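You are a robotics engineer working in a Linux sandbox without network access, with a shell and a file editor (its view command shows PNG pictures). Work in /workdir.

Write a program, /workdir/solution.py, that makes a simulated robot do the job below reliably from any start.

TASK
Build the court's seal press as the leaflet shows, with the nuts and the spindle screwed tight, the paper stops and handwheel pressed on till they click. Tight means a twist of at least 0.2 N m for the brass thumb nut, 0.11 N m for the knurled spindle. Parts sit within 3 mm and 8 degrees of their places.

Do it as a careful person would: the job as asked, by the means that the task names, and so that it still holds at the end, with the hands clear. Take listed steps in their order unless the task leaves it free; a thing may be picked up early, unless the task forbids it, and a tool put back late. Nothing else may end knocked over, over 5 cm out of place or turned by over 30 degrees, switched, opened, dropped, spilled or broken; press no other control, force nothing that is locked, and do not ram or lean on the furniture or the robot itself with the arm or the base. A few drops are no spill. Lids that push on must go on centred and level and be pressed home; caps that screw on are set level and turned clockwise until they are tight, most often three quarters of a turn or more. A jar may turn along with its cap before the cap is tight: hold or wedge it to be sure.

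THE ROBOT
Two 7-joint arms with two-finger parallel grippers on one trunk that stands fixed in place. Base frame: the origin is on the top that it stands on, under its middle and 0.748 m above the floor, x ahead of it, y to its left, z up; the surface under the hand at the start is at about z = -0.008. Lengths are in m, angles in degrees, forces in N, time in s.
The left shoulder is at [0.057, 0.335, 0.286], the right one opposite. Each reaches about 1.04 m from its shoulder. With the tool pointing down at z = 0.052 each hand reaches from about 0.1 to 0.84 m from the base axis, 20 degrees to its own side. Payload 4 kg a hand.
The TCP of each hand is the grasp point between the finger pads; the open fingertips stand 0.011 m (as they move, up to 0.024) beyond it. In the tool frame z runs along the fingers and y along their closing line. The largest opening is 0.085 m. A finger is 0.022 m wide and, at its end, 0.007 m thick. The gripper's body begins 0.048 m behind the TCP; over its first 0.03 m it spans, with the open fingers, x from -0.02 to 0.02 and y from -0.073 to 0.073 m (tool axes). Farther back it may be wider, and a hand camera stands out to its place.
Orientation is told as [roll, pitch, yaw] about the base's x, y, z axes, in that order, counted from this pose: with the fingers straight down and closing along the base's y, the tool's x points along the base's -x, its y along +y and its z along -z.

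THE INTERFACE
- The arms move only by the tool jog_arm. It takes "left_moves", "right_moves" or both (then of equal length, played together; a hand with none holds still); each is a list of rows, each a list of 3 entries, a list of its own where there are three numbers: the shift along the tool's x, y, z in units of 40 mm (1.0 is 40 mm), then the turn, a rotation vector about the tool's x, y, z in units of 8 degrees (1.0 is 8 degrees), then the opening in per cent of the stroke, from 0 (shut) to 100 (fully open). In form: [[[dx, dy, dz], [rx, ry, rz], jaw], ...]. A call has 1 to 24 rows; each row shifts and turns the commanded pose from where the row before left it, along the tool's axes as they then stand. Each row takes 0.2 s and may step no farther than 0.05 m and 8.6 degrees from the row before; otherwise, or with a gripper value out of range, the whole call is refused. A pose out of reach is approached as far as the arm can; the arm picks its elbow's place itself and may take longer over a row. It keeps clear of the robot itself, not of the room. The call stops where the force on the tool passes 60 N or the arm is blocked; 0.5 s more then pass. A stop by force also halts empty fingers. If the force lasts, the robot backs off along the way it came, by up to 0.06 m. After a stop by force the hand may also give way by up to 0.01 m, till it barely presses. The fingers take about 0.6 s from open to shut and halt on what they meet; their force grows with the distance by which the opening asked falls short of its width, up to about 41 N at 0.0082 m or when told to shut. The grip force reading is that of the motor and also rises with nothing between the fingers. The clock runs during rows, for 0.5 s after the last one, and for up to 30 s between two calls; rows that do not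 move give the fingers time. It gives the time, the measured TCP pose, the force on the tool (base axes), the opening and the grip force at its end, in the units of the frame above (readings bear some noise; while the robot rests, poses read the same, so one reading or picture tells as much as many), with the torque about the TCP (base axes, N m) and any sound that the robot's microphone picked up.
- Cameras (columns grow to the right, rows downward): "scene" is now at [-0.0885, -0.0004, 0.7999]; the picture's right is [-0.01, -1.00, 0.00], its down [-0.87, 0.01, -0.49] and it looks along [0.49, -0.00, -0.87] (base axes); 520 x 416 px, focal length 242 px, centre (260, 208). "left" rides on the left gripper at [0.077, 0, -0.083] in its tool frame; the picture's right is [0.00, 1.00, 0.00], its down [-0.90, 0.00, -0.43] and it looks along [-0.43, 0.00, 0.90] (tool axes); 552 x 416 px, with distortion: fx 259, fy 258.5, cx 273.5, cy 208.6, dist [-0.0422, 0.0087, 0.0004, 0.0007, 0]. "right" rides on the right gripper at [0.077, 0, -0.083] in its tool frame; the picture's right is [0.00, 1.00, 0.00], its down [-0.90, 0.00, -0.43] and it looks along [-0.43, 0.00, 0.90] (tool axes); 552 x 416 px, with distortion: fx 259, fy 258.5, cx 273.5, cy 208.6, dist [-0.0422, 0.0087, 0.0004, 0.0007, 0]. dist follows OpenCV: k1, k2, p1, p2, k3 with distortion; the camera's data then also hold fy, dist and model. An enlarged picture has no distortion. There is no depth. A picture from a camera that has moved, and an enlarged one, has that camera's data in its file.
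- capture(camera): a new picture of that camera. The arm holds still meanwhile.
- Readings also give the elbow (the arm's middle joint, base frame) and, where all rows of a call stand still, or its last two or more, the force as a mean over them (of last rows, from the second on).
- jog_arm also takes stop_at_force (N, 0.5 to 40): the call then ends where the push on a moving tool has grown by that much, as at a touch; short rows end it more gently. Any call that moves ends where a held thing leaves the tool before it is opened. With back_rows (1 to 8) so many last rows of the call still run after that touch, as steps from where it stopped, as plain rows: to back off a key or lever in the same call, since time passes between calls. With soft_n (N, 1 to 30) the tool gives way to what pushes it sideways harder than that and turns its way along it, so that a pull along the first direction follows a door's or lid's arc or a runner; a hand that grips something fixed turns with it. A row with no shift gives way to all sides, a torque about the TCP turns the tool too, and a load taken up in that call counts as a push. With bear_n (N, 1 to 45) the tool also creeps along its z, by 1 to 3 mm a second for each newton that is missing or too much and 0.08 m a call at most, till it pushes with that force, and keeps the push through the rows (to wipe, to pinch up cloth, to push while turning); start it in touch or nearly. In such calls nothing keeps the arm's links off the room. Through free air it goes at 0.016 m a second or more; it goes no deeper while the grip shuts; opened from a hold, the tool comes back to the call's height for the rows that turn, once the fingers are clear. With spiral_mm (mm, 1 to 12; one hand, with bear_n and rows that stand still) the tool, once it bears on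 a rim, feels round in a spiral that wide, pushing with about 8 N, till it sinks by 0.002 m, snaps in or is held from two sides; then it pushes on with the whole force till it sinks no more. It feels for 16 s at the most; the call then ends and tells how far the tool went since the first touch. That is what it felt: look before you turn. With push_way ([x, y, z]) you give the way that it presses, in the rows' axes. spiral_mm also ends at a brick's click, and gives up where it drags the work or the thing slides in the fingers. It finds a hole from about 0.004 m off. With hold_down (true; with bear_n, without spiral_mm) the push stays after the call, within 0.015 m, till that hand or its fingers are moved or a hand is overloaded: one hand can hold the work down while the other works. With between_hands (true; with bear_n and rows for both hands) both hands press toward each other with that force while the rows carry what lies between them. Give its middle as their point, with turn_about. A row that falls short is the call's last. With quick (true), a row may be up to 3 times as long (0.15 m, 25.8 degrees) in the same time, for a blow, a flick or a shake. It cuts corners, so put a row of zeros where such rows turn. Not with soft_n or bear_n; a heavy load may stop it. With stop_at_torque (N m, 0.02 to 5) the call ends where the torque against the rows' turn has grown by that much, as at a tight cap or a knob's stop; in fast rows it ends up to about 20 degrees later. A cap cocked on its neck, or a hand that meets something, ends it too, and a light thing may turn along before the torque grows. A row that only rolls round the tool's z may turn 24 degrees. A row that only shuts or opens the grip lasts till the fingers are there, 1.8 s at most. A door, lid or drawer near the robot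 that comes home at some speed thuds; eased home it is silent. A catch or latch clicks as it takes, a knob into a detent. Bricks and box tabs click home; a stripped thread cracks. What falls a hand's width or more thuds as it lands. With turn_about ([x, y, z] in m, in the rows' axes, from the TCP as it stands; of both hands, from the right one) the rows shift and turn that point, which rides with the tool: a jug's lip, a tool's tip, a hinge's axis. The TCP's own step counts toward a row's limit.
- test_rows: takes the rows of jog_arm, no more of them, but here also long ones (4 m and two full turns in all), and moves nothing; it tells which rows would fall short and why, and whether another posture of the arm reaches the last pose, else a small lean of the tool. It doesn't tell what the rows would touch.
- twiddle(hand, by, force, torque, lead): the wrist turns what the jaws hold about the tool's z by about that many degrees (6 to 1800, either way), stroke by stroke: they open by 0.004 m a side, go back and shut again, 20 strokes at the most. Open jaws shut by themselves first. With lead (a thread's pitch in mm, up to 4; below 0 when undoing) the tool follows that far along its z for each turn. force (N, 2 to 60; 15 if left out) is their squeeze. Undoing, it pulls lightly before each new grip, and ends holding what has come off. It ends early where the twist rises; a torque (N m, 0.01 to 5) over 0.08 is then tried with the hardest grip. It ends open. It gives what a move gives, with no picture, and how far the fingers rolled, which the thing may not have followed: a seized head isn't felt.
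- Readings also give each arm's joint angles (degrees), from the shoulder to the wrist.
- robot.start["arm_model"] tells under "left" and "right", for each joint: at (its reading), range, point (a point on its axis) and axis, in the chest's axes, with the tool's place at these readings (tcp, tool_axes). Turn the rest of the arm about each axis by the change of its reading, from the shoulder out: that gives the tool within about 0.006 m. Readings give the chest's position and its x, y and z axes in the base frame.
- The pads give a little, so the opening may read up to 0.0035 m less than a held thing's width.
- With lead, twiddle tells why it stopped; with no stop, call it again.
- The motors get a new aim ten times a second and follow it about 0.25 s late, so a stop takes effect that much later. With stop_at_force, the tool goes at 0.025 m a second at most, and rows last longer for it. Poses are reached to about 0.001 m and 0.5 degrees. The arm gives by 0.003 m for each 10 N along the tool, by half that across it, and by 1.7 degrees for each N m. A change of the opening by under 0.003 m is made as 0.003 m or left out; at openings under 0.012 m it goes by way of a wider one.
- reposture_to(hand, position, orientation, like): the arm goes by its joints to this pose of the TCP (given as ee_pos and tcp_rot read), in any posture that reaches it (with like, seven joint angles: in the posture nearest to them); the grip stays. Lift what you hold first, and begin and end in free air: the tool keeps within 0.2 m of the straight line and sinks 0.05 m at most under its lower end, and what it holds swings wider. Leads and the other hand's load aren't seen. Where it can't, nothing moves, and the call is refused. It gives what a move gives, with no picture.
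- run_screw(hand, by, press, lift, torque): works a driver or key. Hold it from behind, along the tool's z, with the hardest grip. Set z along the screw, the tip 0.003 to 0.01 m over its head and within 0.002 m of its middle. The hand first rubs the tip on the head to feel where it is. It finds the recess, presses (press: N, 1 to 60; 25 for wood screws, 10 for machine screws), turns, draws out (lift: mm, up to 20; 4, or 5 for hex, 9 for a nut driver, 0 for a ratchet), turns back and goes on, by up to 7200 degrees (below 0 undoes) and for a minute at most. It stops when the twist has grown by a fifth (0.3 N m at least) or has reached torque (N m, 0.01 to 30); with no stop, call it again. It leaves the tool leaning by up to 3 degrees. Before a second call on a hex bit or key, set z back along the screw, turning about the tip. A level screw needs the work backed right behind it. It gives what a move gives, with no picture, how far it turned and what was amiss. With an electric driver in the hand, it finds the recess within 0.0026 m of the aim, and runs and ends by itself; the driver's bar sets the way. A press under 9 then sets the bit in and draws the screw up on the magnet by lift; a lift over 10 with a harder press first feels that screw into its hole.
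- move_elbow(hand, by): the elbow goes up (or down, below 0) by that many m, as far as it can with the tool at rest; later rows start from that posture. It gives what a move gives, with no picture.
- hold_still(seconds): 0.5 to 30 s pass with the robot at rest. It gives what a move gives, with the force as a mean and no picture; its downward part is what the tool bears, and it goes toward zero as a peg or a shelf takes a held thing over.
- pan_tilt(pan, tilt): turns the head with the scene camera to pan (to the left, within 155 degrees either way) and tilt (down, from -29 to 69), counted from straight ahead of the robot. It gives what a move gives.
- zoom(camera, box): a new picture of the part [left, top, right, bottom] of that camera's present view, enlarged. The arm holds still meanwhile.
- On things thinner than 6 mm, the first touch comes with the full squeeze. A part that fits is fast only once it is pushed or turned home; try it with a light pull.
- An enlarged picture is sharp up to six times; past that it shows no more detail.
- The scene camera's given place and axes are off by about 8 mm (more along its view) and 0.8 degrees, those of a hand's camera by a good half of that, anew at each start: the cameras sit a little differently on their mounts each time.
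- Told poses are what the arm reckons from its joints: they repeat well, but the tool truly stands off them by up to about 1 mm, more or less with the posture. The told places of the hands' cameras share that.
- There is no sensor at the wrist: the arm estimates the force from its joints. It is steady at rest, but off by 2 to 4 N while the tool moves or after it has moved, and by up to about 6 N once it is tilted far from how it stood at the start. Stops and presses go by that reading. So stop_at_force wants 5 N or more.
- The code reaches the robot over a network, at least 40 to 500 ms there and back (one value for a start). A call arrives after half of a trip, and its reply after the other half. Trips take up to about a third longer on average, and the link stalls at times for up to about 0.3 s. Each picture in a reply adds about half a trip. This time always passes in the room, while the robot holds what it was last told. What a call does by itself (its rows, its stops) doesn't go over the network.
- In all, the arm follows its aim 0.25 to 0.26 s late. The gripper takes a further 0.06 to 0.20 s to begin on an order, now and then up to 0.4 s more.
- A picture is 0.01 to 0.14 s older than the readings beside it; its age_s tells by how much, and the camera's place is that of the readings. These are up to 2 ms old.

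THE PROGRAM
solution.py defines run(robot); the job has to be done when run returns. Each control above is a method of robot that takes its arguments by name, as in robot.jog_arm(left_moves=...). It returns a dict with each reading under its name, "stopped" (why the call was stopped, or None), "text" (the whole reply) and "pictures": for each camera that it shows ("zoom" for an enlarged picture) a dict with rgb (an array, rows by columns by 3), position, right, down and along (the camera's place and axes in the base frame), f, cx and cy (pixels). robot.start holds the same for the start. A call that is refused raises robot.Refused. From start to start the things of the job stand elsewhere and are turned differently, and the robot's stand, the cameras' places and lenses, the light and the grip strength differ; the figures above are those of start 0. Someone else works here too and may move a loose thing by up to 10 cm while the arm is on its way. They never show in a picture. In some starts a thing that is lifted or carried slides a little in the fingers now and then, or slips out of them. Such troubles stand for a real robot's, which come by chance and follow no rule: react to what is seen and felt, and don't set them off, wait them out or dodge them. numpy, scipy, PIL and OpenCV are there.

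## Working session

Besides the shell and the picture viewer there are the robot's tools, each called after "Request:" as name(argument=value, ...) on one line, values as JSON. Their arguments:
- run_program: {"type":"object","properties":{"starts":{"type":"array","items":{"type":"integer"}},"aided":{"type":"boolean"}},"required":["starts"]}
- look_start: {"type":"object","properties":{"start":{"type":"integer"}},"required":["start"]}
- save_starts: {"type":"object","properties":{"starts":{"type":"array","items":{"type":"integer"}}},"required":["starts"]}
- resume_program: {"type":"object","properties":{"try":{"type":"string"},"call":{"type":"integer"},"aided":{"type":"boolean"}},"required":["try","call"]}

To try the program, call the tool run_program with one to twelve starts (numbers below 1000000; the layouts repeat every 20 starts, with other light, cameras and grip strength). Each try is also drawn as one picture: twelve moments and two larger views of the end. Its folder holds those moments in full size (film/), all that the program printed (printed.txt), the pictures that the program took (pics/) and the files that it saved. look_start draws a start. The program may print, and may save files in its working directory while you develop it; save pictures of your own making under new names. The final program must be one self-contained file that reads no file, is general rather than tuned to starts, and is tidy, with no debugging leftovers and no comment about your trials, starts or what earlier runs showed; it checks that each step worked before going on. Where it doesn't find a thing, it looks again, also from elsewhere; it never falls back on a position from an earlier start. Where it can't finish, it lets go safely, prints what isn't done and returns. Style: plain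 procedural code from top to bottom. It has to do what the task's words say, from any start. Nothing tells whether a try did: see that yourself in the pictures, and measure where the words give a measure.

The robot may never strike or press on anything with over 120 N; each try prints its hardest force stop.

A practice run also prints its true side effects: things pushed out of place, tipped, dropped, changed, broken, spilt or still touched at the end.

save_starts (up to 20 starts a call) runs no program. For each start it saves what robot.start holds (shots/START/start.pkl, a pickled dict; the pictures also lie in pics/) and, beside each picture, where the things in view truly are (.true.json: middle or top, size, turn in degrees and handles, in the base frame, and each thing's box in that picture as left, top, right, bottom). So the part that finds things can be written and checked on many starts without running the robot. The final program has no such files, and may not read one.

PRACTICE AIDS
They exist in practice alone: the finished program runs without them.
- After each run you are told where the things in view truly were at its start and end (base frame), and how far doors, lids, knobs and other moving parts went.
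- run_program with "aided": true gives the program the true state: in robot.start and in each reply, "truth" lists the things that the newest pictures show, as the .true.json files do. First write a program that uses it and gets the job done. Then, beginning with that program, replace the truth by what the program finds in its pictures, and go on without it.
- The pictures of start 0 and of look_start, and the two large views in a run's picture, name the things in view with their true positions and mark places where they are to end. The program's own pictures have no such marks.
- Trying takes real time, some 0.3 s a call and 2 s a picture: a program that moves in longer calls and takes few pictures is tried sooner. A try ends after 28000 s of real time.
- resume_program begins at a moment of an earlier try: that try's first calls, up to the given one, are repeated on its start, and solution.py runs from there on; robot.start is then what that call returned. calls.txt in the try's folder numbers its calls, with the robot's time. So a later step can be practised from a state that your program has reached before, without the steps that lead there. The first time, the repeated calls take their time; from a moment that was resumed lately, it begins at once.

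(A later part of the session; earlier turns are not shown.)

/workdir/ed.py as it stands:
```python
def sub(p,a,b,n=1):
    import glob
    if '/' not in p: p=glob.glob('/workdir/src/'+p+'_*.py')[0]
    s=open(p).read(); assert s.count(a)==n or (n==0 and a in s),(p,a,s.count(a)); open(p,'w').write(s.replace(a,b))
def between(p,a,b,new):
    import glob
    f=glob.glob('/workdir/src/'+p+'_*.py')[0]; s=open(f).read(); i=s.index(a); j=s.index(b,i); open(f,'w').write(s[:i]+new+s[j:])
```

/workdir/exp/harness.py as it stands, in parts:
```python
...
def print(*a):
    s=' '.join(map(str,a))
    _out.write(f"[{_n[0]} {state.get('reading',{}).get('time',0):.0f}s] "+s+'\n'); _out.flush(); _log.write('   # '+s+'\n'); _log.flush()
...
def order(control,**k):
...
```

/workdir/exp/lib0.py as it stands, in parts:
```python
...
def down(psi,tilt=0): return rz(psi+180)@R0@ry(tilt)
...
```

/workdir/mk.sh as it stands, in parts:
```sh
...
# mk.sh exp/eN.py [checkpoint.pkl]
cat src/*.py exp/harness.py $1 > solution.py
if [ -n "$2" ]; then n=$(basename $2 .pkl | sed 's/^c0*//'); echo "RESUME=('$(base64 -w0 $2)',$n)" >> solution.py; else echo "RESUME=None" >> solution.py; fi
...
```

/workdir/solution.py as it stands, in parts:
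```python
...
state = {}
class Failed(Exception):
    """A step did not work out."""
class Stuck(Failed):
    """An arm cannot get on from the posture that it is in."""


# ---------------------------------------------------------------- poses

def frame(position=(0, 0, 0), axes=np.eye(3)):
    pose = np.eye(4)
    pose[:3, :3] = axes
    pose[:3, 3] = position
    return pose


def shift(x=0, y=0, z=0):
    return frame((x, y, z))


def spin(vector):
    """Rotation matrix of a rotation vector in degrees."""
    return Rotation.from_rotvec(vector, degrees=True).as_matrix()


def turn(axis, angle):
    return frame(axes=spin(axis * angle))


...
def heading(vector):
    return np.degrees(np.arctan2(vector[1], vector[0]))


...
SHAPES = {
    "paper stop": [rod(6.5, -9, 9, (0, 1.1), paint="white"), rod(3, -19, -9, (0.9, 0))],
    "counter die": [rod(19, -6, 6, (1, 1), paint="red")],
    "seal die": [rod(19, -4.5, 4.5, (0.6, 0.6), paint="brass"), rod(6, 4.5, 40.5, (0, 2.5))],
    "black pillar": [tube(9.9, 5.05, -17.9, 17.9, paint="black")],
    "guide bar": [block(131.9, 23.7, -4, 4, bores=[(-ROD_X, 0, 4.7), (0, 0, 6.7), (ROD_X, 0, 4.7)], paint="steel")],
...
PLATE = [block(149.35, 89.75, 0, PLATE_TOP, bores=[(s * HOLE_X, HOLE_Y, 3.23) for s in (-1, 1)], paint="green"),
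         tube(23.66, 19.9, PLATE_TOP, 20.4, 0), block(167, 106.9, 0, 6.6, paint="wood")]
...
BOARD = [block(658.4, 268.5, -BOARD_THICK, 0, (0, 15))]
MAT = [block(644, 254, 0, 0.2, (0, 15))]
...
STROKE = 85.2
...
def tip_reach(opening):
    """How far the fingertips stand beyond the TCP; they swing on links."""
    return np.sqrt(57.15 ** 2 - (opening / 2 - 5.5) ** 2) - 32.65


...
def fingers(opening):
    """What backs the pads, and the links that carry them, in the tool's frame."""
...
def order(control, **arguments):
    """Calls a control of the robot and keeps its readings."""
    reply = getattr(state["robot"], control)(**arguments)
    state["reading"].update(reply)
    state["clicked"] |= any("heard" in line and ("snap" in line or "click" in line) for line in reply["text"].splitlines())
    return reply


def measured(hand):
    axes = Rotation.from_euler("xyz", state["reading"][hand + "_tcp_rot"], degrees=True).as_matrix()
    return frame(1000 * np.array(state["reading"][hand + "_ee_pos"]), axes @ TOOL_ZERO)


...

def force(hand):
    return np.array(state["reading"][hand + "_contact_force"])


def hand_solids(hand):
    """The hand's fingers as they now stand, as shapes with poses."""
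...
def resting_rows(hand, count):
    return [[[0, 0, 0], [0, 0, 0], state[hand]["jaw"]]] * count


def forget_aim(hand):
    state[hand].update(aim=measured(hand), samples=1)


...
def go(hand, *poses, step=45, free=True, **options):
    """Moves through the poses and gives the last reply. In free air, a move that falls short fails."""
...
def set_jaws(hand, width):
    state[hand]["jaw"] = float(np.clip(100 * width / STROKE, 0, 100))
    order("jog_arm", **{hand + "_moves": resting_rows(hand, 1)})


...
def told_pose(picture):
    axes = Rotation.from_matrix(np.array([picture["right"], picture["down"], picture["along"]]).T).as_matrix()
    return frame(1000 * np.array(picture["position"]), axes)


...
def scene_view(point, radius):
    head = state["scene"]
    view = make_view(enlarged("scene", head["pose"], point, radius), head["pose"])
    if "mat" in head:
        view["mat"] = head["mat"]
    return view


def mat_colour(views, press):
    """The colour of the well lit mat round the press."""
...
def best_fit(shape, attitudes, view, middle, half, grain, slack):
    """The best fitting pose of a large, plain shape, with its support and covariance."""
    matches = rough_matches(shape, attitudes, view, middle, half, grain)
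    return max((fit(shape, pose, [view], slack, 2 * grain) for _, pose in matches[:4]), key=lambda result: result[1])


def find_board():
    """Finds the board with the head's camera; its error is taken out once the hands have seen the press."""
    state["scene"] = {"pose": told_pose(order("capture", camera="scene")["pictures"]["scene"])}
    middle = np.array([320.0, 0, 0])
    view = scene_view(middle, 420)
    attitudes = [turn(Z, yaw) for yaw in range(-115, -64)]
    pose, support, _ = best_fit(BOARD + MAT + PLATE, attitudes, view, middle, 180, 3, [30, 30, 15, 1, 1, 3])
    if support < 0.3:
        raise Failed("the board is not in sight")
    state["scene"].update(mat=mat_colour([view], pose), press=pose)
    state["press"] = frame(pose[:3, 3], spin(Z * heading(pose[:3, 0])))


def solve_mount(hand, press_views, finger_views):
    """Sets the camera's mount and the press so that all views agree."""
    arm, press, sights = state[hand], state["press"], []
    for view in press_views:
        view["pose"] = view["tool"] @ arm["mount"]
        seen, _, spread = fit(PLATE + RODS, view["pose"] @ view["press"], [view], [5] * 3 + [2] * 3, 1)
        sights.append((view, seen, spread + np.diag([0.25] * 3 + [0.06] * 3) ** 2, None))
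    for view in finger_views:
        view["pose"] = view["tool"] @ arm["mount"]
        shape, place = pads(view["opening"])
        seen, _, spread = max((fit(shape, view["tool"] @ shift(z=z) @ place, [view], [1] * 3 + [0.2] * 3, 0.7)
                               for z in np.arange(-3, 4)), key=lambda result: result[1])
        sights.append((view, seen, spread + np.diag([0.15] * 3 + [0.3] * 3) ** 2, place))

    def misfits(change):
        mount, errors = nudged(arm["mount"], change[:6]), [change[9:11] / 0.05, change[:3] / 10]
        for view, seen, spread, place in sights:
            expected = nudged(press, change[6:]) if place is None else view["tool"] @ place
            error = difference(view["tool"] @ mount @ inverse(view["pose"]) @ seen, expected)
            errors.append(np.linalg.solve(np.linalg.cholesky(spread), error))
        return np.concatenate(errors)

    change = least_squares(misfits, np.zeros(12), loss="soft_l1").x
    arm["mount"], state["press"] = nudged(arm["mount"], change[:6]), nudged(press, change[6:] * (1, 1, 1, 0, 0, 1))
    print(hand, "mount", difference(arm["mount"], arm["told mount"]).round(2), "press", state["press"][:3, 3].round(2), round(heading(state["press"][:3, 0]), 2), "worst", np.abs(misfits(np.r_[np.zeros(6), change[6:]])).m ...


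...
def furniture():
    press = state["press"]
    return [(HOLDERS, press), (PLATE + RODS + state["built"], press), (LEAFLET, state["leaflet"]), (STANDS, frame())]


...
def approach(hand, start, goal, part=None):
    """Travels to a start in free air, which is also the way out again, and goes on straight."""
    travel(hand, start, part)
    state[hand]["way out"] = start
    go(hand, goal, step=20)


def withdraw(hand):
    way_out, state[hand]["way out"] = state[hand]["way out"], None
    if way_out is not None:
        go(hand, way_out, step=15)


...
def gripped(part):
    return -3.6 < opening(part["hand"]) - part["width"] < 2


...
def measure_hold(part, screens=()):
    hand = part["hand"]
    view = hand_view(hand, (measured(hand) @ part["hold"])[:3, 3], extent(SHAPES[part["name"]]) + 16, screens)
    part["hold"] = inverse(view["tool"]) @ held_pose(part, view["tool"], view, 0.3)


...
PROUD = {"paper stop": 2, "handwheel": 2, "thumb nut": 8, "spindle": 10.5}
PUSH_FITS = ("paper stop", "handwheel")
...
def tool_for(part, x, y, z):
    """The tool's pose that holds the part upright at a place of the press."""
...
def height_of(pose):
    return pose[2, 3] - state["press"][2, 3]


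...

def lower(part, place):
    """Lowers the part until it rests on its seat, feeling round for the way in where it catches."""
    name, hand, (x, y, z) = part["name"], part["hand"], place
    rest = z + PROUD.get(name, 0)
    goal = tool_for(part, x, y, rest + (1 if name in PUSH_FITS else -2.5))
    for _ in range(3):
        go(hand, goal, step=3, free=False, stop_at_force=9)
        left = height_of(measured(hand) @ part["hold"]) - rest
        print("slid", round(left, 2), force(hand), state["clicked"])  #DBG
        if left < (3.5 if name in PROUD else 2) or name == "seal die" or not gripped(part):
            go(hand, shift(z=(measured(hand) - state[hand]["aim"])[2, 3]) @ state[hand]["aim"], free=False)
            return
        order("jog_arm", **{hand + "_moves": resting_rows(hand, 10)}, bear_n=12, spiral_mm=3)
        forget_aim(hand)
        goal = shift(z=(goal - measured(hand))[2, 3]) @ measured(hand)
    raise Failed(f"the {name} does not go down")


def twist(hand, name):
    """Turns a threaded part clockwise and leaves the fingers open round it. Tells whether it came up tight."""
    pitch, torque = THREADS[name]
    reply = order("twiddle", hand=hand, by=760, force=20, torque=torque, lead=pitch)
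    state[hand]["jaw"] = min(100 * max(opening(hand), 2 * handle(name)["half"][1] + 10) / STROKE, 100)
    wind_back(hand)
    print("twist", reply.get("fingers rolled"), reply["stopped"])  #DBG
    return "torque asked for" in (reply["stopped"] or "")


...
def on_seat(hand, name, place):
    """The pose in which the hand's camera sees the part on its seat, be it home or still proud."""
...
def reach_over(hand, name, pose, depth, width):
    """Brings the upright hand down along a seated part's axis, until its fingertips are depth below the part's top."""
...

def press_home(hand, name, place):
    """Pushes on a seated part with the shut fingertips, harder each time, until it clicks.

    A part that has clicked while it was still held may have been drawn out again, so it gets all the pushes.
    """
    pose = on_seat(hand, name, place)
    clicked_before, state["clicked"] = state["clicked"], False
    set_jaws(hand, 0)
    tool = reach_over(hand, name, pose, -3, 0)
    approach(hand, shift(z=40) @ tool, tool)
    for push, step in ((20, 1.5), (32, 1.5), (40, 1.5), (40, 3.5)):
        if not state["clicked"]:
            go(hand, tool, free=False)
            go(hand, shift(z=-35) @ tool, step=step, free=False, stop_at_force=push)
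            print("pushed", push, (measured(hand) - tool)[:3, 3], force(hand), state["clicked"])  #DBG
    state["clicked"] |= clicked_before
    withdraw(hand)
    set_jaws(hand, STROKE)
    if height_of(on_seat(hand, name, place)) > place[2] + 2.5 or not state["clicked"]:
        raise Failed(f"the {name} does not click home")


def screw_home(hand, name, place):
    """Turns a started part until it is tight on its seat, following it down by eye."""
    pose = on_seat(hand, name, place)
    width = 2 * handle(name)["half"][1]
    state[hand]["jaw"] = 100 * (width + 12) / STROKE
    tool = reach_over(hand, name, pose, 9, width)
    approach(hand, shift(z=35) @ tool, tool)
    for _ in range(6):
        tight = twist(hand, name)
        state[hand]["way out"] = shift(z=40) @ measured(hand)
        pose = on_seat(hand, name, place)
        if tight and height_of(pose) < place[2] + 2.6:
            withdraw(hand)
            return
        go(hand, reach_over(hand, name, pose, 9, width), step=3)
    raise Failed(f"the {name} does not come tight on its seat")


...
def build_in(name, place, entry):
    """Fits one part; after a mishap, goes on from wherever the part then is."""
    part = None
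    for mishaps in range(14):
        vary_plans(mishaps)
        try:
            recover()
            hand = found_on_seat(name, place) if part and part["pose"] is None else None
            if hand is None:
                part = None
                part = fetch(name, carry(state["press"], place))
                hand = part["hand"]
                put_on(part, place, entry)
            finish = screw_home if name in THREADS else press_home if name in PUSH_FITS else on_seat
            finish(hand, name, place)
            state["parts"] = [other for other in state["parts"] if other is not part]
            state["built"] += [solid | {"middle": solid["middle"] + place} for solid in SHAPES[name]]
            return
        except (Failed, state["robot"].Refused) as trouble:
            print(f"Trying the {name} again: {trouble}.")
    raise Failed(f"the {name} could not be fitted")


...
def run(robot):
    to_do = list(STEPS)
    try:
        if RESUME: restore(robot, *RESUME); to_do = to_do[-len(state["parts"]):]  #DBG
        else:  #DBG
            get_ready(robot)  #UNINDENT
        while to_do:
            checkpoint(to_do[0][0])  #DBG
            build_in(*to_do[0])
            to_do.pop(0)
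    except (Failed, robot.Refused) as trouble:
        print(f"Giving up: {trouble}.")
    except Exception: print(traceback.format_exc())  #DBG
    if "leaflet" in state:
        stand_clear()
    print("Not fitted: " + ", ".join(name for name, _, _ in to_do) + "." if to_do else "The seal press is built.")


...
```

```bash
cd /workdir && python - <<'E'
from ed import *
between('j','def lower(','def twist(','''def lower(part, place):
    """Lowers the part until it rests on its seat. Where it stops short, it may have caught, or slid in the fingers."""
    name, hand, (x, y, z) = part["name"], part["hand"], place
    rest, beyond = z + PROUD.get(name, 0), -1 if name in PUSH_FITS else 2.5
    goal = tool_for(part, x, y, rest - beyond)
    for attempt in range(4):
        go(hand, goal, step=3, free=False, stop_at_force=9)
        left = height_of(measured(hand) @ part["hold"]) - rest
        print("slid", round(left, 2), force(hand), state["clicked"])  #DBG
        if left < (3.5 if name in PROUD else 2) or name == "seal die" or not gripped(part):
            go(hand, shift(z=(measured(hand) - state[hand]["aim"])[2, 3]) @ state[hand]["aim"], free=False)
            return
        if attempt == 1:
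            measure_hold(part, furniture())
        elif attempt < 3:
            order("jog_arm", **{hand + "_moves": resting_rows(hand, 10)}, bear_n=12, spiral_mm=3)
            forget_aim(hand)
        aim = state[hand]["aim"]
        goal = shift(z=rest - beyond - height_of(aim @ part["hold"])) @ aim
    raise Failed(f"the {name} does not go down")


''')
between('j','def press_home(','def screw_home(','''def press_home(hand, name, place):
    """Pushes on a seated part with the shut fingertips, harder each time, until it has clicked and is felt to be down."""
    pose = on_seat(hand, name, place)
    set_jaws(hand, 0)
    tool = reach_over(hand, name, pose, -3, 0)
    approach(hand, shift(z=40) @ tool, tool)
    for push, step in ((20, 1.5), (32, 1.5), (40, 1.5), (40, 3.5)):
        go(hand, tool, free=False)
        go(hand, shift(z=-35) @ tool, step=step, free=False, stop_at_force=push)
        print("pushed", push, (measured(hand) - tool)[:3, 3], force(hand), state["clicked"])  #DBG
        proud = height_of(measured(hand)) - tip_reach(0) - max(map(top_of, SHAPES[name])) - place[2]
        if state["clicked"] and proud < 1.8:
            break
    withdraw(hand)
    set_jaws(hand, STROKE)
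    on_seat(hand, name, place)
    if proud > 2.5 or not state["clicked"]:
        raise Failed(f"the {name} does not click home")


''')
sub('j','place[2] + 2.6:','place[2] + 3.5:')
sub('j','except (Failed, state["robot"].Refused) as trouble:','except TROUBLES as trouble:',2)
sub('j','except (Failed, robot.Refused) as trouble:','except TROUBLES as trouble:')
sub('a','''    """An arm cannot get on from the posture that it is in."""
''','''    """An arm cannot get on from the posture that it is in."""


# A picture that shows nothing to measure ends a fit with one of the last two.
TROUBLES = (Failed, ValueError, cv2.error)
''')
sub('e','''    reply = getattr(state["robot"], control)(**arguments)
''','''    try:
        reply = getattr(state["robot"], control)(**arguments)
    except state["robot"].Refused as refusal:
        raise Failed(f"{control} was refused ({refusal})") from refusal
''')
sub('e','''def force(hand):
    return np.array(state["reading"][hand + "_contact_force"])


''','')
between('f','def find_board','def solve_mount','''def find_board():
    """Finds the board with the head's camera; its error is taken out once the hands have seen the press."""
    attitudes = [turn(Z, yaw) for yaw in range(-115, -64)]
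    for pan in (None, 0, 25, -25):
        if pan is not None:
            order("pan_tilt", pan=pan, tilt=60)
        state["scene"] = {"pose": told_pose(order("capture", camera="scene")["pictures"]["scene"])}
        middle = spin(Z * (pan or 0)) @ (320, 0, 0)
        view = scene_view(middle, 420)
        pose, support, _ = best_fit(BOARD + MAT + PLATE, attitudes, view, middle, 180, 3, [30, 30, 15, 1, 1, 3])
        print("board", round(support, 2))  #DBG
        if support > 0.3:
            state["scene"].update(mat=mat_colour([view], pose), press=pose)
            state["press"] = frame(pose[:3, 3], spin(Z * heading(pose[:3, 0])))
            return
    raise Failed("the board is not in sight")


''')
s=open('exp/harness.py').read()
if 'def force' not in s: open('exp/harness.py','a').write("def force(hand): return np.array(state['reading'][hand+'_contact_force'])\n")
E
cat > final.sh <<'E'
#!/bin/bash
cat src/*.py | grep -v '#DBG$' | sed -E 's/^    (.*)  #UNINDENT$/\1/' | python -c "import sys; print(sys.stdin.read().rstrip())" > solution.py
python -m pyflakes solution.py; python -c "import ast;ast.parse(open('solution.py').read())"; wc solution.py; grep -n "print(" solution.py
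E
chmod +x final.sh; ./final.sh; python - <<'E'
import ast,re,builtins
s=open('/workdir/solution.py').read(); t=ast.parse(s)
names=[n.name for n in t.body if isinstance(n,(ast.FunctionDef,ast.ClassDef))]+[x.id for n in t.body if isinstance(n,ast.Assign) for x in ast.walk(n.targets[0]) if isinstance(x,ast.Name)]
print('unused',[n for n in names if len(re.findall(r'\b'+n+r'\b',s))<2])
stored={x.id for x in ast.walk(t) if isinstance(x,ast.Name) and isinstance(x.ctx,ast.Store)}|{a.arg for a in ast.walk(t) if isinstance(a,ast.arg)}|{n.name for n in ast.walk(t) if isinstance(n,(ast.FunctionDef,ast.ClassDef,ast.ExceptHandler))}
print('undefined',{x.id for x in ast.walk(t) if isinstance(x,ast.Name)}-stored-set(dir(builtins)))
print('long',[(i+1,len(l)) for i,l in enumerate(s.split('\n')) if len(l)>125])
E
```

```text
 1793 11226 86922 solution.py
1769:            print(f"Trying the {name} again: {trouble}.")
1779:            print(f"While standing clear: {trouble}.")
1790:        print(f"Giving up: {trouble}.")
1793:    print("Not fitted: " + ", ".join(name for name, _, _ in to_do) + "." if to_do else "The seal press is built.")
unused []
undefined {'least_squares', 'Rotation', 'cv2', 'lru_cache', 'np'}
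long [(476, 128), (480, 129), (483, 128), (566, 130), (631, 130), (857, 127), (900, 127), (952, 130), (963, 134), (1019, 128), (1045, 132), (1175, 128), (1342, 130), (1419, 135), (1423, 130), (1536, 128)]
python3.13: No module named pyflakes
```

```bash
cd /workdir && ./final.sh; wc -l solution.py; awk 'length>125 {print FILENAME": "FNR": "length}' src/*.py
```

```text
 1793 11226 86922 solution.py
1769:            print(f"Trying the {name} again: {trouble}.")
1779:            print(f"While standing clear: {trouble}.")
1790:        print(f"Giving up: {trouble}.")
1793:    print("Not fitted: " + ", ".join(name for name, _, _ in to_do) + "." if to_do else "The seal press is built.")
1793 solution.py
src/d_search.py: 72: 128
src/d_search.py: 76: 129
src/d_search.py: 79: 128
src/e_motion.py: 49: 130
src/e_motion.py: 114: 130
src/f_cameras.py: 98: 240
src/f_cameras.py: 145: 127
src/g_finding.py: 21: 127
src/g_finding.py: 73: 130
src/g_finding.py: 84: 134
src/g_finding.py: 141: 128
src/h_planning.py: 18: 132
src/h_planning.py: 148: 128
src/i_handling.py: 115: 130
src/i_handling.py: 130: 196
src/i_handling.py: 153: 153
src/i_handling.py: 198: 135
src/i_handling.py: 202: 130
src/i_handling.py: 203: 178
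src/i_handling.py: 318: 128
src/j_building.py: 107: 126
python3.13: No module named pyflakes
```

```bash
cd /workdir && cat final.sh; sed -n 1,420p solution.py
```

```text
#!/bin/bash
cat src/*.py | grep -v '#DBG$' | sed -E 's/^    (.*)  #UNINDENT$/\1/' | python -c "import sys; print(sys.stdin.read().rstrip())" > solution.py
python -m pyflakes solution.py; python -c "import ast;ast.parse(open('solution.py').read())"; wc solution.py; grep -n "print(" solution.py
"""Builds the seal press that the leaflet shows. Lengths are in mm, angles in degrees."""

from functools import lru_cache

import cv2
import numpy as np
from scipy.optimize import least_squares
from scipy.spatial.transform import Rotation

HANDS = ("left", "right")
SIDE = {"left": 1, "right": -1}
OTHER = {"left": "right", "right": "left"}
X, Y, Z = np.eye(3)

state = {}


class Failed(Exception):
    """A step did not work out."""


class Stuck(Failed):
    """An arm cannot get on from the posture that it is in."""


# A picture that shows nothing to measure ends a fit with one of the last two.
TROUBLES = (Failed, ValueError, cv2.error)


# ---------------------------------------------------------------- poses

def frame(position=(0, 0, 0), axes=np.eye(3)):
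    pose = np.eye(4)
    pose[:3, :3] = axes
    pose[:3, 3] = position
    return pose


def shift(x=0, y=0, z=0):
    return frame((x, y, z))


def spin(vector):
    """Rotation matrix of a rotation vector in degrees."""
    return Rotation.from_rotvec(vector, degrees=True).as_matrix()


def turn(axis, angle):
    return frame(axes=spin(axis * angle))


def turn_vector(axes):
    return Rotation.from_matrix(axes).as_rotvec(degrees=True)


def inverse(pose):
    return frame(-pose[:3, :3].T @ pose[:3, 3], pose[:3, :3].T)


def carry(pose, points):
    return np.asarray(points) @ pose[:3, :3].T + pose[:3, 3]


def nudged(pose, change):
    """The pose shifted, and turned about its own origin, along the outer axes."""
    return frame(pose[:3, 3] + change[:3], spin(change[3:]) @ pose[:3, :3])


def difference(pose, other):
    """The change that nudges other onto pose."""
    return np.r_[pose[:3, 3] - other[:3, 3], turn_vector(pose[:3, :3] @ other[:3, :3].T)]


def length(vectors):
    return np.linalg.norm(vectors, axis=-1)


def unit(vectors):
    return vectors / np.maximum(length(vectors), 1e-9)[..., None]


def wrapped(angle):
    return (angle + 180) % 360 - 180


def heading(vector):
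    return np.degrees(np.arctan2(vector[1], vector[0]))


def angle_between(a, b):
    return np.degrees(np.arccos(np.clip(a @ b, -1, 1)))


def lean(pose):
    return angle_between(pose[:3, 2], Z)


def leaning(azimuth, tilt):
    """Axes whose z leans by tilt towards azimuth."""
    return spin(Z * azimuth) @ spin(Y * tilt)


def downward(azimuth, tilt=0):
    """Tool axes with the fingers down and the camera towards azimuth; tilt lifts the camera."""
    return spin(Z * azimuth) @ spin(X * 180) @ spin(Y * tilt)


# ---------------------------------------------------------------- shapes

def rod(radius, low, high, bevels=(0, 0), at=(0, 0), bores=(), paint=None):
    """An upright cylinder. A bore is (x, y, radius) and shows on both end faces."""
    return {"round": True, "half": np.array([radius, radius, (high - low) / 2]), "bevels": bevels,
            "middle": np.array([*at, (low + high) / 2]), "bores": bores, "paint": paint}


def block(size_x, size_y, low, high, at=(0, 0), bores=(), paint=None):
    return {"round": False, "half": np.array([size_x, size_y, high - low]) / 2,
            "middle": np.array([*at, (low + high) / 2]), "bores": bores, "paint": paint}


def tube(radius, inner, low, high, bevel=0.48, at=(0, 0), paint=None):
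    return rod(radius, low, high, (bevel, bevel), at, [(0, 0, inner)], paint)


ROD_X, ROD_TOP, PLATE_TOP = 52, 106.4, 16
HOLE_X, HOLE_Y = 26, 33
BOARD_THICK, REST_TOP = 10, 8

# Each part stands along its z as it does in the press; the origin is the middle of its main body.
SHAPES = {
    "paper stop": [rod(6.5, -9, 9, (0, 1.1), paint="white"), rod(3, -19, -9, (0.9, 0))],
    "counter die": [rod(19, -6, 6, (1, 1), paint="red")],
    "seal die": [rod(19, -4.5, 4.5, (0.6, 0.6), paint="brass"), rod(6, 4.5, 40.5, (0, 2.5))],
    "black pillar": [tube(9.9, 5.05, -17.9, 17.9, paint="black")],
    "guide bar": [block(131.9, 23.7, -4, 4, bores=[(-ROD_X, 0, 4.7), (0, 0, 6.7), (ROD_X, 0, 4.7)], paint="steel")],
    "brass pillar": [tube(9.9, 5.05, -11.9, 11.9, paint="brass")],
    "bridge": [block(135.1, 29.4, -6, 6, bores=[(-ROD_X, 0, 4.6), (ROD_X, 0, 4.6)], paint="green"),
               tube(12.05, 6.3, 6, 8.8, 0, paint="brass")],
    "thumb nut": [tube(13.25, 5, -3.9, 7.1, paint="brass"), rod(9, -7, -3.9, (0.5, 0), bores=[(0, 0, 5)], paint="brass")],
    "spindle": [rod(13, -7, 7, (0.6, 0.6), paint="steel"), rod(5.5, -31, -7, (1, 0), paint="steel"),
                rod(5, 7, 17, (0, 1))],
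    "handwheel": [rod(26.7, -6, 6, (1.2, 1.5), paint="black"), rod(12, 6, 10, (0, 4), paint="brass")],
}

# The press and its board, from the middle of the base's underside: x to the right, y to the leaflet.
PLATE = [block(149.35, 89.75, 0, PLATE_TOP, bores=[(s * HOLE_X, HOLE_Y, 3.23) for s in (-1, 1)], paint="green"),
         tube(23.66, 19.9, PLATE_TOP, 20.4, 0), block(167, 106.9, 0, 6.6, paint="wood")]
RODS = [rod(3.9, PLATE_TOP, ROD_TOP, (0, 0.9), (s * ROD_X, 0)) for s in (-1, 1)]
BOARD = [block(658.4, 268.5, -BOARD_THICK, 0, (0, 15))]
MAT = [block(644, 254, 0, 0.2, (0, 15))]
HOLDERS = [tube(11, 6.3, 0, 25, 0, (-150, 20)), rod(4.6, 0, 6, at=(145, 20))]
for side in (-1, 1):
    HOLDERS += [rod(3.8, 0, 7, at=(side * x, y)) for x, y in ((220, 20), (285, 20), (280, -65))]
    HOLDERS += [block(8, 42, 0, REST_TOP, (side * x, 105)) for x in (160, 220)]
    HOLDERS += [tube(9, 3.3, 0, 10, 0, (side * 221 + 1, -65))]

GROUND = [block(660, 270, -200, 0, (0, 15)), block(3000, 3000, -200, -BOARD_THICK)]
SHELF_CORNER = np.array([620, 40])
WALLS = [block(400, 3000, 0, 2000, (s * 820, 0)) for s in (-1, 1)] + [block(3000, 400, 0, 2000, (0, 570))]
LEAFLET = [block(421, 3, 0, 310, (0, 1.5)), block(421, 60, -20, 310, (0, 30))]
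LEAFLET_PLACE = shift(0, 154, -BOARD_THICK) @ turn(X, -29)

# The robot's own foot and arm stands, and the room that its mast and head take, in the base frame.
MAST = [block(190, 170, 0, 900, (-45, 0))]
STANDS = [block(130, 70, -30, 20), block(60, 60, 20, 300)]
for side in (-1, 1):
    STANDS += [block(120, 120, -30, 10, (60, side * 330)), rod(56, 10, 340, at=(60, side * 330))]

STROKE = 85.2
PAD_WIDE, PAD_THICK, PAD_LONG = 21.8, 6.5, 37.5


def tip_reach(opening):
    """How far the fingertips stand beyond the TCP; they swing on links."""
    return np.sqrt(57.15 ** 2 - (opening / 2 - 5.5) ** 2) - 32.65


def pads(opening):
    """Both finger pads as the hand's camera sees them: a shape and its pose in the tool's frame."""
    shape = []
    for low in (opening / 2, -opening / 2 - PAD_THICK):
        shape.append(block(PAD_WIDE, PAD_LONG - 5, low, low + PAD_THICK, (0, (PAD_LONG + 5) / 2)))
        shape += [rod(5, low, low + PAD_THICK, at=(s * (PAD_WIDE / 2 - 5), 5)) for s in (-1, 1)]
    return shape, frame(Z * tip_reach(opening), spin(X * -90))


def fingers(opening):
    """What backs the pads, and the links that carry them, in the tool's frame."""
    shape = []
    for side in (-1, 1):
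        shape += [block(15, 13, -18, tip_reach(opening) - 6.5, (0, side * (opening / 2 + 7.5))),
                  block(28, 33, -60, tip_reach(opening) - 42, (0, side * (opening / 2 + 19.5)))]
    return shape


PALM = [block(36, 146, -100, -48), rod(46, -300, -100), block(20, 44, -122, -85, (-45, 0)),
        block(66, 28, -117, -84, (66, 0)), block(47, 94, -165, -143, (56.5, 0))]


def top_of(solid):
    return solid["middle"][2] + solid["half"][2]


def extent(shape):
    """How far a shape reaches from its origin."""
    return length(skin(shape, 50)).max()


def skin(shape, spacing):
    """Points all over a shape's surface."""
    points = []
    for solid in shape:
        half = solid["half"]
        grid = np.stack(np.meshgrid(*(np.linspace(-1, 1, int(2 * h / spacing) + 2) for h in half)), -1).reshape(-1, 3)
        grid = grid[np.abs(grid).max(axis=1) == 1]
        if solid["round"]:
            grid[:, :2] = unit(grid[:, :2]) * np.abs(grid[:, :2]).max(axis=1, keepdims=True)
        points.append(solid["middle"] + grid * half)
    return np.concatenate(points)


def clearance(points, things, enough=20.0):
    """Each point's distance from the nearest of the things, which are shapes with poses; below 0 inside."""
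    columns, nearest = np.ascontiguousarray(np.transpose(points)), np.full(len(points), float(enough))
    for shape, pose in things:
        local = pose[:3, :3].T @ (columns - pose[:3, 3:])
        low, high = local.min(axis=1), local.max(axis=1)
        for solid in shape:
            if (np.abs(solid["middle"] - (low + high) / 2) - solid["half"] - (high - low) / 2).max() < enough:
                x, y, z = np.abs(local - solid["middle"][:, None])
                beyond = np.array([np.hypot(x, y), 0 * y, z] if solid["round"] else [x, y, z]) - solid["half"][:, None]
                outside = np.sqrt(np.sum(np.maximum(beyond, 0) ** 2, axis=0))
                nearest = np.minimum(nearest, outside + np.minimum(beyond.max(axis=0), 0))
    return nearest


# ---------------------------------------------------------------- edges of a shape in a picture

def circle(middle, radius, spacing):
    """Points, outward directions and tangents round a level circle."""
    angles = np.linspace(0, 2 * np.pi, max(12, int(2 * np.pi * radius / spacing)), endpoint=False)
    outward = np.c_[np.cos(angles), np.sin(angles), 0 * angles]
    return middle + radius * outward, outward, np.c_[-outward[:, 1], outward[:, 0], 0 * angles]


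def line(start, end, spacing):
    """Points and tangents along a straight edge."""
    count = max(1, int(length(end - start) / spacing))
    shares = (np.arange(count)[:, None] + 0.5) / count
    return start + shares * (end - start), np.tile(unit(end - start), (count, 1))


def solid_edges(solid, eye, spacing):
    """Yields points, tangents and weights of the edges that face the eye; outlines weigh most."""
    middle, half = solid["middle"], solid["half"]

    def weights(points, normal, other_normal):
        facing = [np.sum((eye - points) * n, axis=1) > 0 for n in (normal, other_normal)]
        return (facing[0] ^ facing[1]) + 0.5 * (facing[0] & facing[1])

    if solid["round"]:
        ends = []
        for way, bevel in zip((-Z, Z), solid["bevels"]):
            ends.append(middle + way * (half[2] - bevel))
            points, outward, tangents = circle(ends[-1], half[0], spacing)
            yield points, tangents, weights(points, outward, outward + way if bevel else way)
            if bevel:
                points, outward, tangents = circle(middle + way * half[2], half[0] - bevel, spacing)
                yield points, tangents, weights(points, outward + way, way)
        towards = (eye - middle) * (1, 1, 0)
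        if length(towards) > half[0] and length(ends[1] - ends[0]) > spacing / 2:
            near = half[0] / length(towards)
            for across in (np.cross(Z, unit(towards)), np.cross(unit(towards), Z)):
                flank = half[0] * (near * unit(towards) + np.sqrt(1 - near ** 2) * across)
                points, tangents = line(ends[0] + flank, ends[1] + flank, spacing)
                yield points, tangents, np.ones(len(points))
    else:
        for along, first, second in ((X, Y, Z), (Y, Z, X), (Z, X, Y)):
            for a, b in ((first, second), (first, -second), (-first, second), (-first, -second)):
                points, tangents = line(middle + (a + b - along) * half, middle + (a + b + along) * half, 2 * spacing)
                yield points, tangents, weights(points, a, b)
    for way in (-Z, Z):
        if (eye - middle) @ way > half[2]:
            for x, y, radius in solid["bores"]:
                points, _, tangents = circle(middle + (x, y, 0) + way * half[2], radius, spacing)
                yield points, tangents, np.full(len(points), 0.6 if solid["round"] else 1.0)


def hidden(points, eye, shape, margin=-0.05):
    """Which points the shape hides from the eye, all in the shape's own frame."""
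    rays = eye - points
    rays[np.abs(rays) < 1e-9] = 1e-9
    result = np.zeros(len(points), bool)
    for solid in shape:
        local, half = points - solid["middle"], solid["half"] + margin
        low, high = -half, half
        if solid["round"]:
            low, high = low + Z * solid["bevels"][0], high - Z * solid["bevels"][1]
        first, second = (low - local) / rays, (high - local) / rays
        enter, leave = np.minimum(first, second), np.maximum(first, second)
        if solid["round"]:
            squared = np.sum(rays[:, :2] ** 2, axis=1)
            nearest = -np.sum(rays[:, :2] * local[:, :2], axis=1) / squared
            chord = nearest ** 2 - (np.sum(local[:, :2] ** 2, axis=1) - half[0] ** 2) / squared
            chord = np.sign(chord) * np.sqrt(np.abs(chord))
            enter[:, :2], leave[:, :2] = (nearest - chord)[:, None], (nearest + chord)[:, None]
        result |= np.maximum(enter.max(axis=1), 0) < np.minimum(leave.min(axis=1), 1)
    return result


def screened(points, eye, things, margin=-0.05):
    """Which points any of the things hides from the eye."""
    result = np.zeros(len(points), bool)
    for shape, pose in things:
        result |= hidden(carry(inverse(pose), points), carry(inverse(pose), eye), shape, margin)
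    return result


def project(view, points):
    local = carry(inverse(view["pose"]), points)
    return view["centre"] + view["f"] * local[..., :2] / np.maximum(local[..., 2:], 1)


def outline(shape, pose, view, spacing, blockers=()):
    """The visible edge points of a shape: places, pixels, normals in the picture and weights."""
    eye = carry(inverse(pose), view["pose"][:3, 3])
    edges = [edge for solid in shape for edge in solid_edges(solid, eye, spacing)]
    points, tangents, weights = (np.concatenate(column) for column in zip(*edges))
    keep = weights > 0
    keep[keep] = ~hidden(points[keep], eye, shape)
    points, tangents, weights = carry(pose, points[keep]), tangents[keep] @ pose[:3, :3].T, weights[keep]
    keep = ~screened(points, view["pose"][:3, 3], blockers)
    pixels = project(view, points[keep])
    along = unit(project(view, points[keep] + 0.1 * tangents[keep]) - pixels)
    return points[keep], pixels, along[:, ::-1] * (1, -1), weights[keep]


def make_view(picture, camera_pose, blockers=()):
    """A picture made ready for measuring: its camera, and gradients that favour colour over shade."""
    level = np.log(cv2.GaussianBlur(picture["rgb"].astype(np.float32), (0, 0), 0.8) + 30)
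    red, green, blue = cv2.split(level)
    channels = cv2.merge([(red + green + blue) / 3, 2 * (red - green), red + green - 2 * blue])
    return {"pose": camera_pose, "f": picture["f"], "centre": np.array([picture["cx"], picture["cy"]]) - 0.5,
            "rgb": picture["rgb"], "blockers": list(blockers), "size": np.array(picture["rgb"].shape[1::-1]),
            "dx": cv2.Sobel(channels, -1, 1, 0, scale=1 / 8), "dy": cv2.Sobel(channels, -1, 0, 1, scale=1 / 8)}


def inside(view, pixels):
    return np.all((pixels > 2) & (pixels < view["size"] - 3), axis=-1)


def edge_profiles(view, pixels, normals, reach):
    """How much the picture looks like a sharp edge across each normal, in steps of half a pixel."""
    offsets = np.arange(-2 * reach - 6, 2 * reach + 7) / 2
    spots = (pixels[:, None] + normals[:, None] * offsets[:, None]).astype(np.float32)
    dx, dy = (cv2.remap(view[key], spots, None, cv2.INTER_LINEAR) for key in ("dx", "dy"))
    nx, ny = normals.T[:, :, None, None].astype(np.float32)
    strength = np.maximum(length(dx * nx + dy * ny) - length(dy * nx - dx * ny), 0)
    crest = np.maximum(strength[:, 6:-6] - 0.5 * np.minimum(strength[:, :-12], strength[:, 12:]) - 0.004, 0)
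    peak = cv2.dilate(crest, np.ones((1, 9))) + 1e-6
    return offsets[6:-6], (crest / peak) ** 4 * peak / (peak + 0.025)


def fit(shape, pose, views, slack, reach=2.0, prior=None, axes=np.eye(3)):
    """Draws a shape onto the edges within reach. Slack tells how far it may shift along and turn about the axes.

    Gives the pose, the share of the edges that the pictures bear out, and the pose's covariance.
    """
    prior = pose if prior is None else prior
    freedoms = np.kron(np.eye(2), axes) / np.maximum(slack, 1e-3)
    stiffness = freedoms @ freedoms.T
    spacing = max(0.8, max(solid["half"].max() for solid in shape) / 60)
    finest = min(length(view["pose"][:3, 3] - pose[:3, 3]) / view["f"] for view in views)
    for blur in (*np.geomspace(max(reach, finest), finest, 5), finest):
        sides = []
        for view in views:
            points, pixels, normals, weights = outline(shape, pose, view, spacing, view["blockers"])
            keep = inside(view, pixels)
            if keep.sum() < 8:
                continue
            points, pixels, normals, weights = points[keep], pixels[keep], normals[keep], weights[keep]
            local = carry(inverse(view["pose"]), points)
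            grain = local[:, 2:] / view["f"]
            ways = np.c_[normals, -np.sum(normals * local[:, :2], axis=1) / local[:, 2]] @ view["pose"][:3, :3].T
            slopes = np.c_[ways, np.radians(np.cross(points - pose[:3, 3], ways))]
            offsets, profiles = edge_profiles(view, pixels, normals, int(3 * blur / grain.mean()) + 3)
            sides.append((slopes, weights, offsets * grain, profiles, np.maximum(blur, grain)))
        if not sides:
            return pose, 0.0, np.linalg.inv(stiffness)
        strayed, change = difference(pose, prior), np.zeros(6)
        for _ in range(4):
            normal, pull, borne, total = stiffness.copy(), -stiffness @ strayed, 0, 0
            for slopes, weights, offsets, profiles, width in sides:
                votes = profiles * np.exp(-0.5 * ((offsets - (slopes @ change)[:, None]) / width) ** 2)
                found = np.sum(votes ** 2 * offsets, axis=1) / (np.sum(votes ** 2, axis=1) + 1e-12)
                trust = weights * votes.max(axis=1)
                normal += slopes.T * (trust / (3 * width[:, 0]) ** 2) @ slopes
                pull += slopes.T @ (trust * found / (3 * width[:, 0]) ** 2)
                borne, total = borne + trust.sum(), total + weights.sum()
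            change = np.linalg.solve(normal, pull)
        pose = nudged(pose, change)
    return pose, borne / total, np.linalg.inv(normal)


# ---------------------------------------------------------------- searching a picture for a shape

def ramp(values, none, full):
    return np.clip((values - none) / (full - none), 0, 1)


def tones(rgb, reference, haze):
    """Lightness, redness and yellowness against a reference colour; haze mutes what happens in the dark."""
    level = np.log((rgb.astype(np.float32) + haze) / (reference.astype(np.float32) + haze))
    return level.mean(axis=-1), level[..., 0] - level[..., 1], level[..., 1] - level[..., 2]


def standing_out(view):
    """How much each pixel differs from its surroundings, 0 to 1. A close view has no surroundings to go by."""
    scale = (view["pose"][2, 3] - state["press"][2, 3]) / view["f"] / 3
    if scale * view["size"][1] < 40:
```

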